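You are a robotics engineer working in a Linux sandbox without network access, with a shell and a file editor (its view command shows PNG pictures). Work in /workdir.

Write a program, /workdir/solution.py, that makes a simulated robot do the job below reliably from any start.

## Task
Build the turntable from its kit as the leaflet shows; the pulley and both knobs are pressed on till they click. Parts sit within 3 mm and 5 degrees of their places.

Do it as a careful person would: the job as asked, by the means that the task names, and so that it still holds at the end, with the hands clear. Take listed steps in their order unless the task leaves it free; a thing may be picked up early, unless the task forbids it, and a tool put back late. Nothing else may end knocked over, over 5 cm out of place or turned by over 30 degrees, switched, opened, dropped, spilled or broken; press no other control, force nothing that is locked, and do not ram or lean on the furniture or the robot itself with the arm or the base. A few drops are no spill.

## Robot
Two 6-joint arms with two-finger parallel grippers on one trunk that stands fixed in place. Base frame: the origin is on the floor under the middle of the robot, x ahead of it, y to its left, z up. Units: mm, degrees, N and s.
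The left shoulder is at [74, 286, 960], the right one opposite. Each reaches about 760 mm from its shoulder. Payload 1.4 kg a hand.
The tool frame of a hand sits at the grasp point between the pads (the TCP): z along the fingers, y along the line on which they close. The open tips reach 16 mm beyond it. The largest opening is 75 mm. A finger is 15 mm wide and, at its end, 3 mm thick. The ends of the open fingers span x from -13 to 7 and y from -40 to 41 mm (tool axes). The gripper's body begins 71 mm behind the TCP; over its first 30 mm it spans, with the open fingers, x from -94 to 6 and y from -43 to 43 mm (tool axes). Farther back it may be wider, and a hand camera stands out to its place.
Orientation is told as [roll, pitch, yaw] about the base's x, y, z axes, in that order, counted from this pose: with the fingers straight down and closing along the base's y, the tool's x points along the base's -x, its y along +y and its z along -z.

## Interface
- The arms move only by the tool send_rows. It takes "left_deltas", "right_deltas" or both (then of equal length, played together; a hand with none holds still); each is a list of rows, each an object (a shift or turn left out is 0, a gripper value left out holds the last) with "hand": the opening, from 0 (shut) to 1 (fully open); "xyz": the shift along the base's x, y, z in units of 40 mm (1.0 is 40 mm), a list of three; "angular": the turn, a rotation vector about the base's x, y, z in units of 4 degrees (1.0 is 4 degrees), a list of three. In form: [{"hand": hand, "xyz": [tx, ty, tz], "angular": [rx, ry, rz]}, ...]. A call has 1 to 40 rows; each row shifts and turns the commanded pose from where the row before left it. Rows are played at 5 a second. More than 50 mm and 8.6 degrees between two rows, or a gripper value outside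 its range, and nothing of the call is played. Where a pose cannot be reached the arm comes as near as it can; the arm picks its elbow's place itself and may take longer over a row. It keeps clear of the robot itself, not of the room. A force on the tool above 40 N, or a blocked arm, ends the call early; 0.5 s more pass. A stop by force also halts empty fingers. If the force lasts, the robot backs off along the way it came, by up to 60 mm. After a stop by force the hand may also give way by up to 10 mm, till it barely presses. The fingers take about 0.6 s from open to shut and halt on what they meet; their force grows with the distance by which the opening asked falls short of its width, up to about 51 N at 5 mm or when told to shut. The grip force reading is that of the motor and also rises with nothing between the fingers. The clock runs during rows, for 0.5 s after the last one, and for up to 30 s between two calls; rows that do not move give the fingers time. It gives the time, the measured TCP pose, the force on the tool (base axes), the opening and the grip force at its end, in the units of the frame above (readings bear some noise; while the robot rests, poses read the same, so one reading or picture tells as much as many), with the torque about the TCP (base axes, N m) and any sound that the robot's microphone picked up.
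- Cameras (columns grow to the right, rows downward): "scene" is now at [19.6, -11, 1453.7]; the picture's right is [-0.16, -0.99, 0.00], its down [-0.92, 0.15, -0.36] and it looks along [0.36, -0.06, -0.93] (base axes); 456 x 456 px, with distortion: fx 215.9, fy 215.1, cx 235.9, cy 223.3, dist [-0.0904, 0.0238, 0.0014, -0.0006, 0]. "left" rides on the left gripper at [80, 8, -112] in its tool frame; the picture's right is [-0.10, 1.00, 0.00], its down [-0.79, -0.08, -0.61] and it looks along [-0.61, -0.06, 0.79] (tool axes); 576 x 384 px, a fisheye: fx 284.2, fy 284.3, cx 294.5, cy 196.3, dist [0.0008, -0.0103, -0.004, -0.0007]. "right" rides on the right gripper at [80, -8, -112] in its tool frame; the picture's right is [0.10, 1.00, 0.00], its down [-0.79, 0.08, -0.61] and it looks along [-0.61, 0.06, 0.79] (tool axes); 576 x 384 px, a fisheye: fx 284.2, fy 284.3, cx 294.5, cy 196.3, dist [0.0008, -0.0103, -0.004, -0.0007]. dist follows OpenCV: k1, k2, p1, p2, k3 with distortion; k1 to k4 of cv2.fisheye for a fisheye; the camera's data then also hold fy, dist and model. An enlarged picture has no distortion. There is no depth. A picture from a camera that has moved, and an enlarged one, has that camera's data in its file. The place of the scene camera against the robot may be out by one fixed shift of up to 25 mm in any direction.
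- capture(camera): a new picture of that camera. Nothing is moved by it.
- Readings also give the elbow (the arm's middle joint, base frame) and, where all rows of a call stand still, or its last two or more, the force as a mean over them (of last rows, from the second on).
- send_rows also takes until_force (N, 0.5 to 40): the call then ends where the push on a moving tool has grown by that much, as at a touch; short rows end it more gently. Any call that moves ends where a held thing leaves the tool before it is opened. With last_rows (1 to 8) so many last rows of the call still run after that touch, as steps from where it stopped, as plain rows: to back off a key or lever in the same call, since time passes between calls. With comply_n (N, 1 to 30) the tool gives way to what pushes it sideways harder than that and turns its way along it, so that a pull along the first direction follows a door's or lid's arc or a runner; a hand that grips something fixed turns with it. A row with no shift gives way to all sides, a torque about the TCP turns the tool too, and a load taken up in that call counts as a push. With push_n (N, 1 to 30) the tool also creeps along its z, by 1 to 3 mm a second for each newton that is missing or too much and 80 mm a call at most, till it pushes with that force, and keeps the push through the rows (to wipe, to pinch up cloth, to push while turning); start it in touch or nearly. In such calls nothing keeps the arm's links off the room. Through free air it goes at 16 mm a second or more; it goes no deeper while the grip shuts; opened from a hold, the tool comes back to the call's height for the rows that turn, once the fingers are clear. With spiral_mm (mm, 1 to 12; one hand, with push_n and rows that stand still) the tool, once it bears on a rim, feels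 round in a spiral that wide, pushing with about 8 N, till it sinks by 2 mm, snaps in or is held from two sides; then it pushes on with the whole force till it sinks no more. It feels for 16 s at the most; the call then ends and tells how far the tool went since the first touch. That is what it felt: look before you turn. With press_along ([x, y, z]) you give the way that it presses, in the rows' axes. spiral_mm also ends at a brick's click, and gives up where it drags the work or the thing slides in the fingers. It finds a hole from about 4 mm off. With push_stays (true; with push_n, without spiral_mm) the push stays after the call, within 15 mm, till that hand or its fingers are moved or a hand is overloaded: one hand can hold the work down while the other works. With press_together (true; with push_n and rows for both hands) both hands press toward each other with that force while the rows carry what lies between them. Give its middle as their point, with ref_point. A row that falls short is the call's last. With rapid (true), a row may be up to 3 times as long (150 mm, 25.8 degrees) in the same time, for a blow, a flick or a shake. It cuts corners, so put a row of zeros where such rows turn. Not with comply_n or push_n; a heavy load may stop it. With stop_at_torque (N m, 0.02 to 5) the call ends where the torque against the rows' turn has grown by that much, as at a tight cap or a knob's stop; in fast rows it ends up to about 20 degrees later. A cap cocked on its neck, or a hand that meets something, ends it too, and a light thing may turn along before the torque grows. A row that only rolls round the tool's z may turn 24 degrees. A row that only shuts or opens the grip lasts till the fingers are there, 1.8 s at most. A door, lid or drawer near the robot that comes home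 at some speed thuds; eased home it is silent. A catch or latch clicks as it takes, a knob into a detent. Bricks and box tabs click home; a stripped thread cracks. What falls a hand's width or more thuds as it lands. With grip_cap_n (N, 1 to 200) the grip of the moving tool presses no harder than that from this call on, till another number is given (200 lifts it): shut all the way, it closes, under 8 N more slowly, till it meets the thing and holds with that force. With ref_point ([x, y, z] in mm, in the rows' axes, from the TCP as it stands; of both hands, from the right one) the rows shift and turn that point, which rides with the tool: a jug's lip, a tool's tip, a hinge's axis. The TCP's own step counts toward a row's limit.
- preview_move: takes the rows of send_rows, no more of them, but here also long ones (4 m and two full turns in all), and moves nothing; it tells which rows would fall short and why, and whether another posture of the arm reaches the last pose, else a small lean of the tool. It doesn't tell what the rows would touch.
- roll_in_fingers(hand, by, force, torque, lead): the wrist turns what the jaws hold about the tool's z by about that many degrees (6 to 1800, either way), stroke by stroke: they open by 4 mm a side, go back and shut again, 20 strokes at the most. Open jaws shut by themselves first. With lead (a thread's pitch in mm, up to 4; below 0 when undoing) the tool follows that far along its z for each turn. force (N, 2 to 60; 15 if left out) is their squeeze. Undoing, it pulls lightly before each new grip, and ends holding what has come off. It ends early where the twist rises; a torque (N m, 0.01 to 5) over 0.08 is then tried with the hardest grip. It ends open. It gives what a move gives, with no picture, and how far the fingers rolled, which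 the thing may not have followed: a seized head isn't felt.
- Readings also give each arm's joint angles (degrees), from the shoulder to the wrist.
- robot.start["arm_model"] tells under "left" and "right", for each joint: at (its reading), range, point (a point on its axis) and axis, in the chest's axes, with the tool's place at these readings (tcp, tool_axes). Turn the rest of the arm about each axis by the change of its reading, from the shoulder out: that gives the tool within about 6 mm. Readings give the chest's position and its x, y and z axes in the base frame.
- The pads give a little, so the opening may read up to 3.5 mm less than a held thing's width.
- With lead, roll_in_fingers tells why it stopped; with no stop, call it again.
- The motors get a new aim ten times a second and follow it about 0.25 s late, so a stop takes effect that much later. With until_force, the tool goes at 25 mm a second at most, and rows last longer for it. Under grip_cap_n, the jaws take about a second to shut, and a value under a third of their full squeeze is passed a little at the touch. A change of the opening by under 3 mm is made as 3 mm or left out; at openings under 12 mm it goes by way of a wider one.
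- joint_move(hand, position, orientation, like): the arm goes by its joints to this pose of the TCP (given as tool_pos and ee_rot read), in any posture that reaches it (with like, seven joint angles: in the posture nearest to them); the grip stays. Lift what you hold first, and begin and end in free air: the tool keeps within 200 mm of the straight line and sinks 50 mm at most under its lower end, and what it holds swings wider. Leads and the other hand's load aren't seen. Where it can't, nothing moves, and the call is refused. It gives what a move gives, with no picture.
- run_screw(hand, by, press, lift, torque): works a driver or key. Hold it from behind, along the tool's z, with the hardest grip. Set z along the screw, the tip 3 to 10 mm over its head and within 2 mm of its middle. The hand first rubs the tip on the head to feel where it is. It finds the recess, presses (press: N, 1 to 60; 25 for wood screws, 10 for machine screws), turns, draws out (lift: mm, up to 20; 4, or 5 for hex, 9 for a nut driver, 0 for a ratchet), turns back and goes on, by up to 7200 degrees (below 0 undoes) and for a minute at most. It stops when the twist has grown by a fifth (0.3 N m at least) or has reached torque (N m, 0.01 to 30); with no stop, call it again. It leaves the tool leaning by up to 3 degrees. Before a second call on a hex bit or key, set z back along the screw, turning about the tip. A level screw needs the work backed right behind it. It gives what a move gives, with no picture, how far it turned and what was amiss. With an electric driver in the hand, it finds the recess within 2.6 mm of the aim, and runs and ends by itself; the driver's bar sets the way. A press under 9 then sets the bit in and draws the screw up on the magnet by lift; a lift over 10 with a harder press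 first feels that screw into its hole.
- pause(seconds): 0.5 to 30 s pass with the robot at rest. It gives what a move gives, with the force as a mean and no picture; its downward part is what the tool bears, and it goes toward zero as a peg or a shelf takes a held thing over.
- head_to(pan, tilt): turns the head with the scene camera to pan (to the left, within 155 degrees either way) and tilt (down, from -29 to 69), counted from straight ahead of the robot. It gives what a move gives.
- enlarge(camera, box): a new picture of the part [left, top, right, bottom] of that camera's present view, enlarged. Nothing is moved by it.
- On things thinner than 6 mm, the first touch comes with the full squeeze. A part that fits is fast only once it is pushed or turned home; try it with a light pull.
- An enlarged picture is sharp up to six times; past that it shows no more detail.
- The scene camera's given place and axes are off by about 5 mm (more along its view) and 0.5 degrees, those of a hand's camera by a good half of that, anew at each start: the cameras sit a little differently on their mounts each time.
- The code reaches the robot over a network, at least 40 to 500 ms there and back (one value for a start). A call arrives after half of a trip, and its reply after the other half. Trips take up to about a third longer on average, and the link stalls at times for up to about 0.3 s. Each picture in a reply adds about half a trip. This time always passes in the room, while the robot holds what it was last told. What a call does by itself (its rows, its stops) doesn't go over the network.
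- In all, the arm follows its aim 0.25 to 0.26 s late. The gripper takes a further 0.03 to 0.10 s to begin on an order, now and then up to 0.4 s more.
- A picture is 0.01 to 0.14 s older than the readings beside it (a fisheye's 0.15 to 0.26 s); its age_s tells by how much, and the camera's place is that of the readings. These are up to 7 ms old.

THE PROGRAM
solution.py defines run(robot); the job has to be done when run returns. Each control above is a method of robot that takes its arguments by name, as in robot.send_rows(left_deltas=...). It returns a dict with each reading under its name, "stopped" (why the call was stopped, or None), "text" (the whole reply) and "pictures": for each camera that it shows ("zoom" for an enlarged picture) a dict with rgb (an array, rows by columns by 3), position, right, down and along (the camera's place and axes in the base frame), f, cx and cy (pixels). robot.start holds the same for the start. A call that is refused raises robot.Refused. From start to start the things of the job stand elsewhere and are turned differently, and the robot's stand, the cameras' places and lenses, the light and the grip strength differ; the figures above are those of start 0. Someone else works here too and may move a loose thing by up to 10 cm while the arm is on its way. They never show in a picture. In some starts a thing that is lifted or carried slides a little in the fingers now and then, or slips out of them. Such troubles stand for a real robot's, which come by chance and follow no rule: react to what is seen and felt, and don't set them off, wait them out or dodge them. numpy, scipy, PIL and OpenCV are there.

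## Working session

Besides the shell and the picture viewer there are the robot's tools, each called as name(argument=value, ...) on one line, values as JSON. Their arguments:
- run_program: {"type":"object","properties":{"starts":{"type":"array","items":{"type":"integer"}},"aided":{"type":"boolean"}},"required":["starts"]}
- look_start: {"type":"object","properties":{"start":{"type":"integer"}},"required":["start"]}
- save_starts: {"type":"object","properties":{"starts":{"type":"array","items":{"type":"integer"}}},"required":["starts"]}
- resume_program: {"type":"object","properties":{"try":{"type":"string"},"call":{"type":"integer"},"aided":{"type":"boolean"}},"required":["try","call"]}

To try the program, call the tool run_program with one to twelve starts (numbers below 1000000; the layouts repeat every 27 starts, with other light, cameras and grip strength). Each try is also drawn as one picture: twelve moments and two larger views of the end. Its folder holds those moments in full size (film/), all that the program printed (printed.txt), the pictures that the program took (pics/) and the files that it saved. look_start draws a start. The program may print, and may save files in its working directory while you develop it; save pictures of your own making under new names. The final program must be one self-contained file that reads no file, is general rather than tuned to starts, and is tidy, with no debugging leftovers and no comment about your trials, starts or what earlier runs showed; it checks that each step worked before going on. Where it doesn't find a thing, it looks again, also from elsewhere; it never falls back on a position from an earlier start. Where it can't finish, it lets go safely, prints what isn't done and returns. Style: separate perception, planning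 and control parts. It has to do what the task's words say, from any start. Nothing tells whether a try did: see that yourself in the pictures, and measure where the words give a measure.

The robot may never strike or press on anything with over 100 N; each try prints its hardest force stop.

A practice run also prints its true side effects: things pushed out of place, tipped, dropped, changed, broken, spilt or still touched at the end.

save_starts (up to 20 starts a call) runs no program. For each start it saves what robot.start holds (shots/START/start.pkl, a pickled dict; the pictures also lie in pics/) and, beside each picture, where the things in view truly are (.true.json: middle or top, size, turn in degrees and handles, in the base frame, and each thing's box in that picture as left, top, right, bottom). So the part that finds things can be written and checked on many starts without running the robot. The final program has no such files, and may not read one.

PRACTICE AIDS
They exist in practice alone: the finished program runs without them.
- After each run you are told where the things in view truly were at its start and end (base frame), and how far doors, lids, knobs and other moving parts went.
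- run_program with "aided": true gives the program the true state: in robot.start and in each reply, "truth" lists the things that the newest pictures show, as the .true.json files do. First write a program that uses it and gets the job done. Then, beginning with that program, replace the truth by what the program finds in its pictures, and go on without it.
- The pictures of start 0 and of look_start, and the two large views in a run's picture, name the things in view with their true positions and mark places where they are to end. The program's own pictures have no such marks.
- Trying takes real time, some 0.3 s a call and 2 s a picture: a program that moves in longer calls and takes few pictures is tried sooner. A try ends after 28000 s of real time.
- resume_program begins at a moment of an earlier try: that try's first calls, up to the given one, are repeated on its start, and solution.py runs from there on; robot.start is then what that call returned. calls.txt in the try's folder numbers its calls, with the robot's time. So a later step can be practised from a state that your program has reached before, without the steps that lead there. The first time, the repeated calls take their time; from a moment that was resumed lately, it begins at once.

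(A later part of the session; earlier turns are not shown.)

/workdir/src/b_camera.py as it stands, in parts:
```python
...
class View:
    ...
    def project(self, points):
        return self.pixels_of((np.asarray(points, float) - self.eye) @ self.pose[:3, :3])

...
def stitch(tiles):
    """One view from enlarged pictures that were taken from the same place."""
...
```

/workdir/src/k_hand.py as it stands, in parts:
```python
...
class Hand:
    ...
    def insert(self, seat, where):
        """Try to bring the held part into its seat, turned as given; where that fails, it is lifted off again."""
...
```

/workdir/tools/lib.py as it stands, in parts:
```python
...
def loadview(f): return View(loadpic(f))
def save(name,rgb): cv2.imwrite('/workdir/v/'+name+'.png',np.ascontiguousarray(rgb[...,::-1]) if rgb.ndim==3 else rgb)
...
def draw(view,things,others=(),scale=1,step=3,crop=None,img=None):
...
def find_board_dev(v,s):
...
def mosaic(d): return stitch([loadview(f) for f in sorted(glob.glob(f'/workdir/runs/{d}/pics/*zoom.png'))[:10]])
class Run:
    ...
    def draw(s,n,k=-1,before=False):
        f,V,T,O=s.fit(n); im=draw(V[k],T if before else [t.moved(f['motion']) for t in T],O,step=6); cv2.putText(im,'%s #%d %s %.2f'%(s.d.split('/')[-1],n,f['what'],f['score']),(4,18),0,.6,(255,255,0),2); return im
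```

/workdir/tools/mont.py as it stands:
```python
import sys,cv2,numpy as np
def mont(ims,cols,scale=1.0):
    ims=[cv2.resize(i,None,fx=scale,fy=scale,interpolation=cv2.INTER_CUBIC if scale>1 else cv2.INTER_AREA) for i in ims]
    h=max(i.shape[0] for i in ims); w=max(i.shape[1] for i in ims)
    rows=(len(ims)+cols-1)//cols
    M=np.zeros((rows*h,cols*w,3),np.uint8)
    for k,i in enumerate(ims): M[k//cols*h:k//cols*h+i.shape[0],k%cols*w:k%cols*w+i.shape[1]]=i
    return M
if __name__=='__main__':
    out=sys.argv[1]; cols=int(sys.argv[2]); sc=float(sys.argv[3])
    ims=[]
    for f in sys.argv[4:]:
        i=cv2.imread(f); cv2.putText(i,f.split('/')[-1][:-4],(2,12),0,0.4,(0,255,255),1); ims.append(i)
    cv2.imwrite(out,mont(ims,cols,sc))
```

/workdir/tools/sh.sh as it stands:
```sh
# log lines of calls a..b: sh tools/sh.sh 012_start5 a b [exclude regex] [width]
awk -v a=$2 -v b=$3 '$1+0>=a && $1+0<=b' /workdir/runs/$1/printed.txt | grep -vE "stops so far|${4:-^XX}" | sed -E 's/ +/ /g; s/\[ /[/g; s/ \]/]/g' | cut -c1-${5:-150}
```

```bash
cd /workdir; sh tools/sh.sh 013_start10 150 272 "zzzz" 190
```

```text
 152 269 loc #107 0.79/812 [-34. 32.2 121.] d [-2.3 0.4 -1.8] 0.4 F [2.3 2.2 0.] gap 22.9
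 153 269 check spindle True #108 0.66/263 [0.1 0.3 -1.] 0.3
 153 269 leg pulley right [10. -0. 17.9] ax[-50. 0.] lean 39 cost 6.6 b 0 0.2s
 155 278 loc #109 0.58/435 [41.3 -399.8 56.5] d [0.4 1.4 -1.5] 0.2 F [0.1 0. 0.7] gap 43.9
 156 278 track True #112 0.81,0.79/193 [47.2 -403.2 0.] t0.0 free [47.8 -403.2 -0.2] t0.7
 156 278 kinds pulley 0.71 knob 0.15
 156 278 inspect True #110 0.81,0.81,0.81,0.79/193 pulley [47.2 -403.2 0.] t0.0
 156 278 leg pulley right [10. -0. 17.9] ax[-50. 0.] lean 50 cost 8.4 b 0 0.3s
 158 284 loc #114 0.46/546 [40.9 -405.7 53.4] d [1. 2. -0.8] 0.2 F [-0.1 0.4 0.5] gap 43.9
 159 284 track True #116 0.81,0.74/193 [46.7 -402.8 0.] t0.0 free [47.6 -402.2 -0.3] t1.4
 159 284 kinds pulley 0.55 knob 0.16
 159 284 inspect True #115 0.80,0.81,0.74/193 pulley [46.7 -402.8 0.] t0.0
 159 284 leg pulley right [10. -0. 17.9] ax[-50. 0.] lean 50 cost 6.9 b 0 0.3s
 161 289 loc #118 0.52/503 [39.3 -405.9 29.8] d [0. 1. -0.9] 0.4 F [0. 0.7 1.6] gap 43.9
 162 289 track True #119 0.76,0.54/270 [47.6 -401.1 -0.6] t2.3 free [47.6 -401.1 -0.6] t2.3
 164 292 loc #121 0.45/400 [40.6 -405.1 18.7] d [-0.2 -0. 0.3] 0.4 F [0.8 0.7 -0.1] gap 43.9
 165 292 track True #122 0.70,0.57/270 [47.7 -401.3 -0.1] t2.1 free [47.7 -401.3 -0.1] t2.1
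 166 295 grip 14.7 58.7 [10.2 -0. 17.7] ax[-50. 0.]
 168 298 loc #124 0.49/503 [40.4 -406.4 42.6] d [-0.2 0.2 -0.6] 0.1 F [0.7 -0.5 -0.4] gap 14.7
 169 298 held #125 0.62,0.62/197 [11. -0.1 16.] ax[-50.9 0.3] at [45.5 -403.5 24.1] t1.2
 169 298 next [65.1 109.9 55.8] t0.0 lean 51 True 0.0s
 170 303 !! stopped in row 18 (right hand): the held thing left the tool; the commanded thud
 171 305 SETBACK the pulley slipped out of the fingers
 187 320 survey True 18s [-20. 0. 0.] t0.0 -90.0 mat [124 331 8] t0 0.94; platter [-90 300 7] t0 0.91; idler [-57 -199 6] t1 0.87; ring [-145 -182 7] t2 0.85; knob [-176 -262 8] t1 0.84; res
 187 320 leg pulley right [8.9 0. 19.4] ax[-55. 0.] lean 37 cost 7.8 b 0 0.1s
 190 355 loc #127 0.59/469 [155.7 -206.7 58.8] d [0.6 -1.9 -1.6] 0.3 F [0. -0.2 -0.4] gap 23.1
 191 355 track True #130 0.45/218 [165.8 -210.3 7.8] t46.5 free [165.8 -210.3 7.8] t46.5
 191 355 kinds pulley 0.34 knob 0.13
 191 355 inspect True #128 0.22,0.41,0.45/218 pulley [165.8 -210.3 7.8] t46.5
 191 355 leg pulley right [10.6 -0. 17.] ax[-55. 0.] lean 25 cost 6.3 b 0 0.1s
 193 360 loc #131 0.70/285 [157.7 -203.4 38.9] d [0.1 0.7 -0.5] 0.1 F [-0.4 0.1 0.8] gap 29.0
 194 360 track True #132 0.37/274 [166. -209.9 7.3] t50.6 free [166. -209.9 7.3] t50.6
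 196 363 loc #133 0.77/266 [156.9 -204.1 24.5] d [0.3 -1.4 -0.4] 0.2 F [0.4 -0.3 1.2] gap 29.0
 197 363 track True #134 0.34/274 [165.7 -210.5 8.] t50.8 free [165.7 -210.5 8.] t50.8
 198 366 grip 16.0 58.4 [10.1 0.1 18.7] ax[-54.8 -0.3]
 200 368 loc #135 0.71/299 [159.7 -204.4 49.9] d [0. -0.5 -1.2] 0.2 F [2.2 1. 0.1] gap 16.0
 201 368 held #136 0.53,0.47/218 [10.9 0.5 20.1] ax[-56.5 -0.7] at [168.7 -210.8 29.9] t51.8
 201 368 next [65.1 110. 55.8] t0.0 lean 56 True 0.0s
 203 376 loc #138 0.55/624 [56.3 105.8 101.4] d [2.5 -1.2 -1.] 0.8 F [0. -1. -1.] gap 16.0
 204 376 held #139 0.50,0.40,0.52,0.38,0.30,0.30/189 [8.9 0.1 22.6] ax[-56.6 -1.] at [69.6 107.7 81.2] t1.5
 204 376 next [65.1 110. 55.8] t0.0 lean 57 True 0.0s
 206 380 loc #145 0.62/544 [50.4 107. 96.5] d [-0.5 -0.1 -0.1] 0.2 F [2.1 2.8 -1.] gap 16.0
 207 380 held #146 0.53,0.59/218 [-0.5 -0.1 36.9] ax[-56.1 -0.8] at [80.8 112. 76.2] t0.4
 207 380 next [65.1 110. 55.8] t0.0 lean 56 True 0.0s
 209 386 loc #148 0.63/769 [57.7 80.2 102.6] d [-0.7 1.2 0.3] 0.3 F [0.6 0.3 0.1] gap 16.0
 210 386 held #149 0.56,0.54/217 [-0.3 -0.7 36.8] ax[-56.3 -0.4] at [64.2 110.4 82.4] t0.1
 211 386 seat #151 0.75/544 [65. 110.2 55.8] [-0.1 0.2]
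 213 390 loc #152 0.64/733 [58.9 79.4 92.7] d [-0.4 0.2 0.] 0.1 F [-1.4 -0.8 0.] gap 16.0
 214 390 held #153 0.56,0.54/214 [-0.3 -0.7 36.7] ax[-56.3 -0.6] at [65. 109.6 72.7] t0.5
 214 390 lined [0. -0.5 2.2] [0.3 0.3 -0.3] 1
 216 393 loc #155 0.60/687 [59.5 80. 83.6] d [0.4 0.1 -0.3] 0.2 F [-1. -0.3 0.] gap 16.0
 217 393 held #156 0.54,0.53,0.51,0.25,0.17,0.39/202 [-0.9 -0.8 37.7] ax[-56.3 -0.5] at [65.9 111.3 63.6] t0.2
 217 393 lower to 6.7 at [0.9 1.1 7.8] [0.1 -0.1 -0.1] F [-1. -0.3 0.] 
 218 396 lower to 1.6 at [-0.6 0.4 2.3] [-0. 0.1 -0.1] F [-0.1 0.6 0.3] 
 219 398 lower to -4.5 at [0.5 0.3 -1.6] [0.1 -0.1 -0.1] F [-1.9 -0.9 1.] 
 220 398 loc #162 0.62/537 [58.8 79.1 74.9] d [-0.3 -0. 0.6] 0.3 F [-1.9 -0.9 1.] gap 16.0
 221 398 held #163 0.58,0.57/173 [1. -0.5 36.5] ax[-56.6 0.1] at [64.5 108.5 54.] t0.6
 222 402 press 6 F [-2.1 -1.2 3.] over [5.3 7.2 12.6] at [-1.1 -0.8 -3.] 
 223 403 press 10 F [1.3 -0.9 7.5] over [9.8 12.5 21.1] at [-1.1 -1.1 -4.6] 
 224 405 press 14 F [-1.9 -1.5 10.8] over [14.5 17.3 29.1] at [-1.1 -2.1 -6.2] 
 225 407 press 18 F [-0.1 -1. 14.2] over [17.9 23. 36.4] at [-3.1 -2.3 -8.4] 
 226 409 press 22 F [-0.6 -0.8 16.8] over [22.5 28.8 44.3] at [-3.7 -2.7 -9.7] 
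 227 411 press 26 F [-1.1 -1.5 16.8] over [27.6 34. 51.3] at [-4.2 -3.8 -11.7] 
 228 413 !! stopped in row 5 (right hand): the force on the tool passed its limit at 44
 229 415 press 30 F [-1.5 -1.2 3.7] over [0. 0. 0.] at [-6.8 -13.4 -23.4] 
 231 420 RETRY pulley
 231 420 next [65.1 110. 55.8] t0.0 lean 57 True 0.0s
 233 422 loc #165 0.63/798 [57.9 74.7 93.4] d [1.4 -0.8 -0.3] 0.5 F [0.7 0.4 0.3] gap 16.0
 234 422 held #166 0.22,0.41,0.45,0.48,0.28,0.32/199 [2.8 -0.5 22.3] ax[-52.6 0.] at [61.3 90.8 78.1] t2.0
 234 422 next [65.1 110. 55.8] t0.0 lean 53 True 0.0s
 236 429 loc #172 0.60/598 [48.1 107.8 92.2] d [0.2 -0.8 -0.8] 0.5 F [1.5 1. 1.3] gap 16.0
 237 429 held #173 0.52,0.52,0.63/213 [1.5 0.4 22.5] ax[-60.1 0.5] at [64.5 111.3 77.2] t8.1
 237 429 next [-166.4 200.5 2.7] t20.0 lean 40 False 58.8s
 239 464 loc #176 0.61/564 [-174.2 188.7 35.1] d [0.1 0.2 2.1] 0.4 F [-1.6 -3.5 0.9] gap 16.0
 240 464 held #177 0.60,0.62/270 [1.9 0.4 21.6] ax[-60.1 0.4] at [-168.4 199.8 17.4] t19.6
 242 468 loc #179 0.66/512 [-173.8 191.1 25.1] d [-1.7 0.7 0.1] 0.2 F [-1.2 -2.1 0.2] gap 16.0
 243 468 held #180 0.65,0.67/240 [2. -0.3 21.7] ax[-60.1 0.6] at [-167.4 201.9 7.2] t19.8
 245 470 loc #182 0.67/514 [-173.4 190.3 19.] d [-0.4 0.3 -0.3] 0.2 F [0.3 0.9 1.4] gap 16.0
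 246 470 held #183 0.57,0.55/148 [2.5 -0.3 20.9] ax[-60.2 0.7] at [-167.6 200.3 1.4] t19.9
 246 470 lower to -1.5 at [-1.2 -0.2 -1.3] [0.1 -0. 0.] F [0.3 0.9 1.4] 
 250 477 loc #185 0.61/620 [-172.9 191.2 44.3] d [-0.2 -0.1 0.1] 0.2 F [1.7 1.5 -0.2] gap 31.9
 251 477 track True #188 0.52/272 [-173.6 191. 4.2] t22.8 free [-173.6 191. 4.2] t22.8
 251 477 kinds pulley 0.36 ring 0.19
 251 477 inspect True #186 0.24,0.52,0.52/272 pulley [-173.6 191. 4.2] t22.8
 251 477 leg pulley left [2.8 0. 20.1] ax[-15. 0.] lean 8 cost 1.9 b 0 0.3s
 255 501 loc #189 0.55/500 [-167.1 198.3 61.2] d [3.3 1.1 1.7] 0.3 F [-2.1 0.3 0.1] gap 43.7
 256 501 inspect False #190 0.33,0.32/270 pulley [-173.6 191. 4.2] t22.8
 256 501 SETBACK the pulley isn't where it was seen
 270 512 survey True 22s [-19.9 0. 0.] t0.0 -90.0 mat [124 331 8] t0 0.93; platter [-90 300 7] t0 0.91; idler [-57 -199 6] t1 0.89; ring [-145 -182 8] t2 0.85; knob [-176 -262 8] t1 0.83; re
 272 549 loc #192 0.73/821 [43.1 -51.7 204.5] d [-0.2 -0.6 0.8] 0.3 F [0.7 1.2 -0.1] gap 31.9
```

View /workdir/runs/013_start10/film.png

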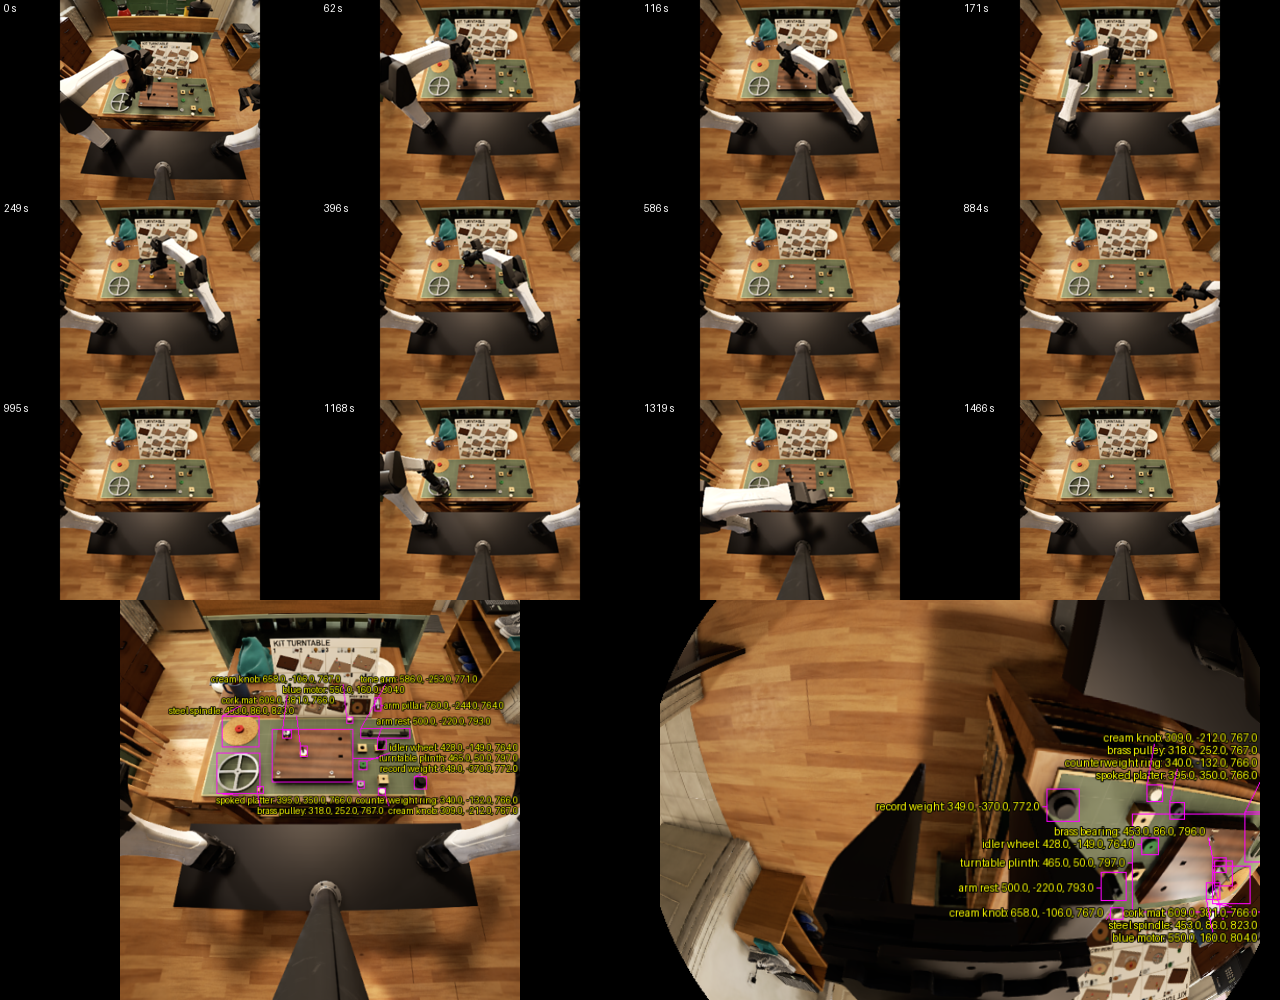

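```bash
cd /workdir; cat tools/lib.py | head -70; cat > /tmp/a.py <<'EOF'
import sys; sys.path.insert(0,'/workdir/tools')
from lib import *
r=Run('013_start10')
ims=[]
for n in (130,134,136,139,146,149,166,173,188,190):
    im=r.draw(n); ims.append(cv2.resize(im,(330,330)))
save('a',mont(ims,5))
EOF
python3 /tmp/a.py
```

```text
import glob,os,json,pickle,sys,time
for _f in sorted(glob.glob('/workdir/src/[a-y]_*.py')):
    exec(compile(open(_f).read(),_f,'exec'))
from mont import mont
np.set_printoptions(precision=2,suppress=True,linewidth=170)
def loadpic(f):
    p=json.load(open(f[:-4]+'.json')); p['rgb']=cv2.imread(f)[...,::-1]; return p
def loadview(f): return View(loadpic(f))
def save(name,rgb): cv2.imwrite('/workdir/v/'+name+'.png',np.ascontiguousarray(rgb[...,::-1]) if rgb.ndim==3 else rgb)
def truth(s):
    T={}
    for c in ['scene','left','right']:
        for t in json.load(open(f'/workdir/shots/{s%27}/pics/000_{c}.true.json'))['things']:
            T[(t['name'],tuple(t['centre']))]=t
    return list(T.values())
def draw(view,things,others=(),scale=1,step=3,crop=None,img=None):
    o=Outline(view,things,others,step); sup=o.support()
    im=view.rgb if img is None else img; off=np.zeros(2)
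    if crop is not None:
        c=np.rint(view.project(things[0].middle) if np.isscalar(crop) else crop[:2]).astype(int); h=crop if np.isscalar(crop) else crop[2]
        im=cv2.getRectSubPix(im,(2*h+1,2*h+1),(float(c[0]),float(c[1]))); off=c-h
    im=cv2.resize(im,None,fx=scale,fy=scale,interpolation=cv2.INTER_CUBIC)
    for p,s in zip(o.pixels,sup):
        q=(p-off+0.5)*scale-0.5
        cv2.circle(im,(int(q[0]*16),int(q[1]*16)),10,(0,255,255) if s>0.4 else (255,0,255),-1,cv2.LINE_AA,4)
    return im
def find_board_dev(v,s):
    B=np.array([t for t in truth(s) if 'board' in t['name']][0]['centre'],float); B[2]=759
    v.pose=shifted(v.told,-B)
    P=[t for t in truth(s) if 'plinth' in t['name']][0]
    pl=Thing(PLINTH,pose(turn(Z,P['yaw']),[P['centre'][0]-B[0],P['centre'][1]-B[1],0]),'plinth')
    base=[Thing(BOARD,np.eye(4)),Thing(HOLDERS,np.eye(4))]
    f=locate_camera([v],base,spread(12,0.5),np.zeros(3),[pl],step=10,tries=4000)
    f=locate_camera([v],base,spread(2,0.3),np.zeros(3),[pl],step=6)
    return B,pl,base,f
def rd(r,h): return pose(Rotation.from_euler('xyz',r[h+'_ee_rot'],degrees=True).as_matrix()@FINGERS_DOWN,r[h+'_tool_pos'])
def plot(E,labels=(),size=(1700,250),lim=None):
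    E=np.array(E,float).reshape(len(E),-1); W,H=size; im=np.full((H,W,3),255,np.uint8); lo,hi=(E.min(),E.max()) if lim is None else lim
    fy=lambda y:H-8-(y-lo)/(hi-lo+1e-9)*(H-16); xs=np.linspace(30,W-5,len(E)); st=10**np.floor(np.log10((hi-lo)/1.5+1e-9))
    for y in np.arange(np.ceil(lo/st)*st,hi+1e-9,st): cv2.line(im,(0,int(fy(y))),(W,int(fy(y))),(210,210,210)); cv2.putText(im,'%g'%round(y,4),(0,int(fy(y))),0,.35,(0,0,0))
    for k in range(E.shape[1]): cv2.polylines(im,[np.c_[xs,fy(E[:,k])].astype(np.int32)],False,[(220,0,0),(0,160,0),(0,0,255),(0,0,0),(200,0,200),(0,170,170)][k%6],1,cv2.LINE_AA)
    for i,t in labels: cv2.putText(im,str(t),(int(xs[i]),10),0,.35,(0,0,0)); cv2.line(im,(int(xs[i]),0),(int(xs[i]),H),(230,230,230))
    return im
def short(n): return 'tone arm' if n=='tone arm' else 'idler' if 'idler' in n else n.split()[-1]
def mosaic(d): return stitch([loadview(f) for f in sorted(glob.glob(f'/workdir/runs/{d}/pics/*zoom.png'))[:10]])
class Run:
    def __init__(s,d):
        s.d=d=glob.glob(f'/workdir/runs/{d}')[-1]; calls=[l.split() for l in open(d+'/calls.txt') if l.strip()]
        s.pic=dict(zip([int(c[0]) for c in calls if c[3] in('capture','enlarge')],sorted([f for f in glob.glob(d+'/pics/*.png') if '/000_' not in f],key=lambda f:int(os.path.basename(f).split('_')[0]))))
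        if os.path.exists(d+'/log.pkl'): s.log,s.fits=pickle.load(open(d+'/log.pkl','rb'))
    def im(s,c): return cv2.imread(s.pic[c])[...,::-1].copy()
    def things(s,L): return [Thing({'board':BOARD,'holders':HOLDERS,'plinth':PLINTH,'leaflet':LEAFLET,**SHAPES}[n],p,n) for n,p in L]
    def fit(s,n):
        f=s.fits[n]; V=[]
        for (c,_),p in f['views']:
            v=loadview(s.pic[c]); v.pose=p; v.covered=lambda seen,pts,f=f: fingers_hide(f['gap'],f['mount'][:3,3],apply(f['mount']@inverse(seen.pose),pts)); V.append(v)
        return f,V,s.things(f['things']),s.things(f['others'])
    def draw(s,n,k=-1,before=False):
        f,V,T,O=s.fit(n); im=draw(V[k],T if before else [t.moved(f['motion']) for t in T],O,step=6); cv2.putText(im,'%s #%d %s %.2f'%(s.d.split('/')[-1],n,f['what'],f['score']),(4,18),0,.6,(255,255,0),2); return im
```

View /workdir/v/a.png

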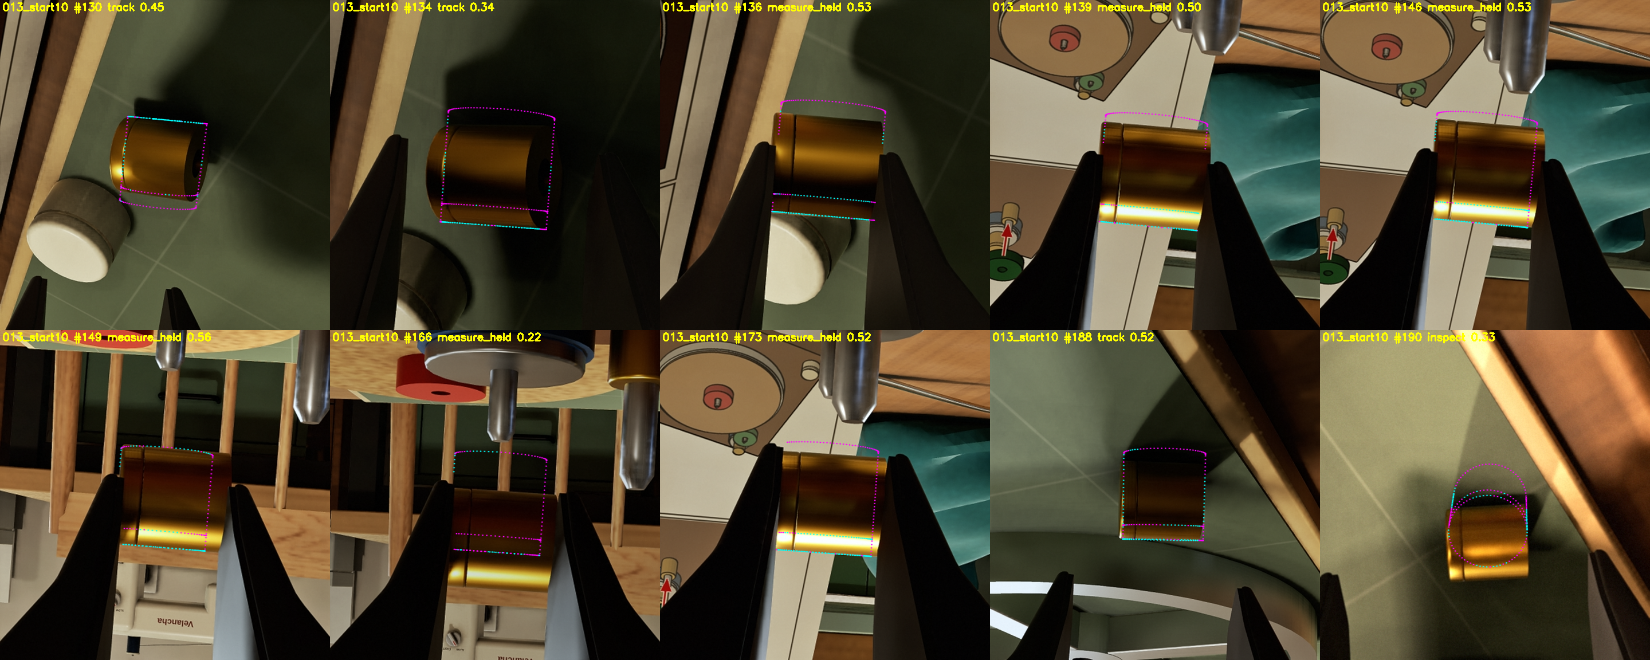

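```bash
cd /workdir; grep -a -E "survey|SEARCH|SETBACK|inspect|leg " runs/013_start13/printed.txt | sed -E 's/(mat|platter|idler|ring|knob|rest|weight|tone arm|pillar|bearing|pulley) \[[^;]*; //g' | tr -s ' ' | cut -c1-190 | head -40;  grep -a -E "survey|SEARCH" runs/013_start10/printed.txt | sed -E 's/(mat|platter|idler|ring|knob|rest|weight|tone arm|pillar|bearing) \[[^;]*; //g' | tr -s ' ' | cut -c1-150 | head -24
```

```text
 14 12 survey True 45s [ 28. -11. 0.] t0.0 -87.0 motor [ -88 -476 7] t89 0.70; spindle [ -59 -209 11] t105 0.51 MISSING []
 35 96 leg bearing left [-0. -0. 38.] ax[0. 0.] lean 2 cost 2.5 b 0 0.4s
 39 112 inspect True #11 0.81,0.81,0.77/279 bearing [-183.8 103.5 0. ] t0.0
 39 112 leg bearing left [-0. -0. 38.] ax[0. 0.] lean 0 cost 2.5 b 0 0.2s
 78 159 leg motor right [23. -0. 28.8] ax[-50. 0.] lean 39 cost 8.0 b 0 0.1s
 82 178 inspect True #48 0.13,0.66,0.14,0.66/349 motor [ -86.1 -453.7 6. ] t90.4
 82 178 leg motor right [19.7 -0. 23.3] ax[-55. 0.] lean 35 cost 14.2 b 1 8.1s
 110 229 inspect True #71 0.63,0.63,0.60/333 motor [-123.4 161.3 0. ] t0.0
 110 229 leg motor left [ 7.8 0. 38.5] ax[-15. 0.] lean 15 cost 3.7 b 0 0.5s
 115 252 inspect True #75 0.68,0.68,0.67/310 motor [-124. 160. 0.] t0.0
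 115 252 leg motor left [ 7.8 0. 38.5] ax[-15. 0.] lean 15 cost 3.4 b 0 0.5s
 150 299 leg spindle left [36. -0. 12.5] ax[-90. 0.] lean 19 cost 20.9 b 2 25.2s
 154 337 inspect True #109 0.18,0.61,0.34,0.61/283 spindle [ -27.1 -203.7 15.3] t103.5
 154 337 leg spindle left [-33.8 -0. 21.8] ax[70. 0.] lean 173 cost inf b 2 0.3s
 154 337 SETBACK the spindle can't be gripped where it seems to be
 169 356 survey True 28s [ 28.1 -11. 0. ] t0.0 -87.0 pulley [-189 -296 9] t3 0.76 MISSING ['spindle']
 173 400 SEARCH [148. -15. 26.] 3s MISSING ['spindle']
 178 422 SEARCH [ 10. -231. 26.] 2s MISSING ['spindle']
 182 438 SEARCH [166. 159. 26.] 3s MISSING ['spindle']
 186 457 SEARCH [ 154. -195. 26.] 3s MISSING ['spindle']
 189 466 SEARCH [-134. -177. 26.] 3s MISSING ['spindle']
 194 486 SEARCH [-38. 333. 6.] 3s MISSING ['spindle']
 198 504 SEARCH [ 130. -363. 6.] 2s spindle [ 214 -274 17] t67 0.53 MISSING []
 198 504 leg spindle left [-33.8 -0. 21.8] ax[70. 0.] lean 137 cost inf b 0 0.1s
 198 504 SETBACK the spindle can't be gripped where it seems to be
 211 515 survey True 24s [ 28.1 -11. 0. ] t0.0 -87.0 pulley [-189 -296 9] t3 0.76 MISSING ['spindle']
 214 551 SEARCH [ -86. -399. 6.] 2s MISSING ['spindle']
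 218 568 SEARCH [-146. 105. 26.] 3s spindle [-221 37 9] t64 0.45 MISSING []
 218 568 leg spindle left [25.2 -0. 45.5] ax[-35. 0.] lean 29 cost 3.5 b 0 0.4s
 222 587 inspect False #123 0.16,0.11,0.09/290 spindle [-236.2 11. -5.9] t63.8
 222 587 SETBACK the spindle isn't where it was seen
 236 599 survey True 23s [ 28.1 -11. 0. ] t0.0 -87.0 rest [ 16 -270 34] t1 0.74 MISSING ['spindle']
 239 636 SEARCH [232. 393. 6.] 3s MISSING ['spindle']
 243 657 SEARCH [ 10. -69. 46.] 1s MISSING ['spindle']
 247 675 SEARCH [ 70. 417. 6.] 3s MISSING ['spindle']
 250 688 SEARCH [ 4. 129. 26.] 1s MISSING ['spindle']
 253 697 SEARCH [-152. 423. 6.] 4s MISSING ['spindle']
 257 716 SEARCH [ 244. -417. 6.] 3s MISSING ['spindle']
 261 733 SEARCH [-158. -39. 26.] 3s MISSING ['spindle']
 264 746 SEARCH [256. 237. 6.] 3s MISSING ['spindle']
 14 8 survey True 29s [-19.9 -0.1 0. ] t0.0 -90.0 spindle [ -55 -306 34] t1 0.69; motor [148 4 23] t0 0.67; pulley [ 46 -403 9] t11 0.69; pillar [ 274
 187 320 survey True 18s [-20. 0. 0.] t0.0 -90.0 pulley [ 161 -197 11] t33 0.53 MISSING []
 270 512 survey True 22s [-19.9 0. 0. ] t0.0 -90.0 knob [ 173 -156 8] t1 0.74 MISSING ['pulley']
 273 549 SEARCH [106. 57. 26.] 2s MISSING ['pulley']
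 276 556 SEARCH [ 106. -123. 26.] 2s MISSING ['pulley']
 280 574 SEARCH [-152. 141. 26.] 2s MISSING ['pulley']
 284 593 SEARCH [ 46. -279. 6.] 2s MISSING ['pulley']
 288 611 SEARCH [-44. 333. 6.] 2s MISSING ['pulley']
 292 631 SEARCH [-50. 9. 46.] 2s MISSING ['pulley']
 296 650 SEARCH [ 46. 195. 26.] 3s MISSING ['pulley']
 300 667 SEARCH [ 214. -411. 6.] 2s MISSING ['pulley']
 303 674 SEARCH [ -20. -417. 6.] 2s pulley [ -63 -490 1] t13 0.51 MISSING []
 320 698 survey True 23s [-19.9 -0. 0. ] t0.0 -90.0 knob [ 173 -156 8] t1 0.74 MISSING ['pulley']
 323 733 SEARCH [-146. -159. 26.] 2s MISSING ['pulley']
 327 750 SEARCH [232. 405. 6.] 2s MISSING ['pulley']
 330 757 SEARCH [226. 243. 6.] 2s MISSING ['pulley']
 334 773 SEARCH [-146. 417. 6.] 2s MISSING ['pulley']
 338 787 SEARCH [-146. -315. 6.] 1s MISSING ['pulley']
 341 794 SEARCH [ 172. -219. 6.] 2s MISSING ['pulley']
 345 811 SEARCH [ 58. 429. 6.] 2s MISSING ['pulley']
 348 821 SEARCH [-176. -9. 26.] 2s MISSING ['pulley']
 352 838 SEARCH [ -32. -111. 26.] 2s MISSING ['pulley']
 356 855 SEARCH [-170. 279. 6.] 2s MISSING ['pulley']
 360 873 SEARCH [-170. -429. 6.] 2s pulley [-184 -434 9] t3 0.46 MISSING []
```

```bash
cd /workdir; cat > /tmp/a.py <<'EOF'
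import sys; sys.path.insert(0,'/workdir/tools')
from lib import *
v=mosaic('013_start13'); B,pl,base,f=find_board_dev(v,13)
c=np.rint(v.project(np.array([377,-209,770])-B)).astype(int)
a=cv2.resize(v.rgb[c[1]-130:c[1]+130,c[0]-130:c[0]+130],None,fx=2,fy=2,interpolation=cv2.INTER_CUBIC)
r=Run('013_start10')
v=stitch([loadview(r.pic[c]) for c in range(261,271)]); B,pl,base,f=find_board_dev(v,10)
c=np.rint(v.project(np.array([318,252,767])-B)).astype(int)
b=cv2.resize(v.rgb[c[1]-65:c[1]+65,c[0]-65:c[0]+65],None,fx=4,fy=4,interpolation=cv2.INTER_CUBIC)
save('a',np.hstack([a,b]))
EOF
python3 /tmp/a.py
```

```text
(no output)
```

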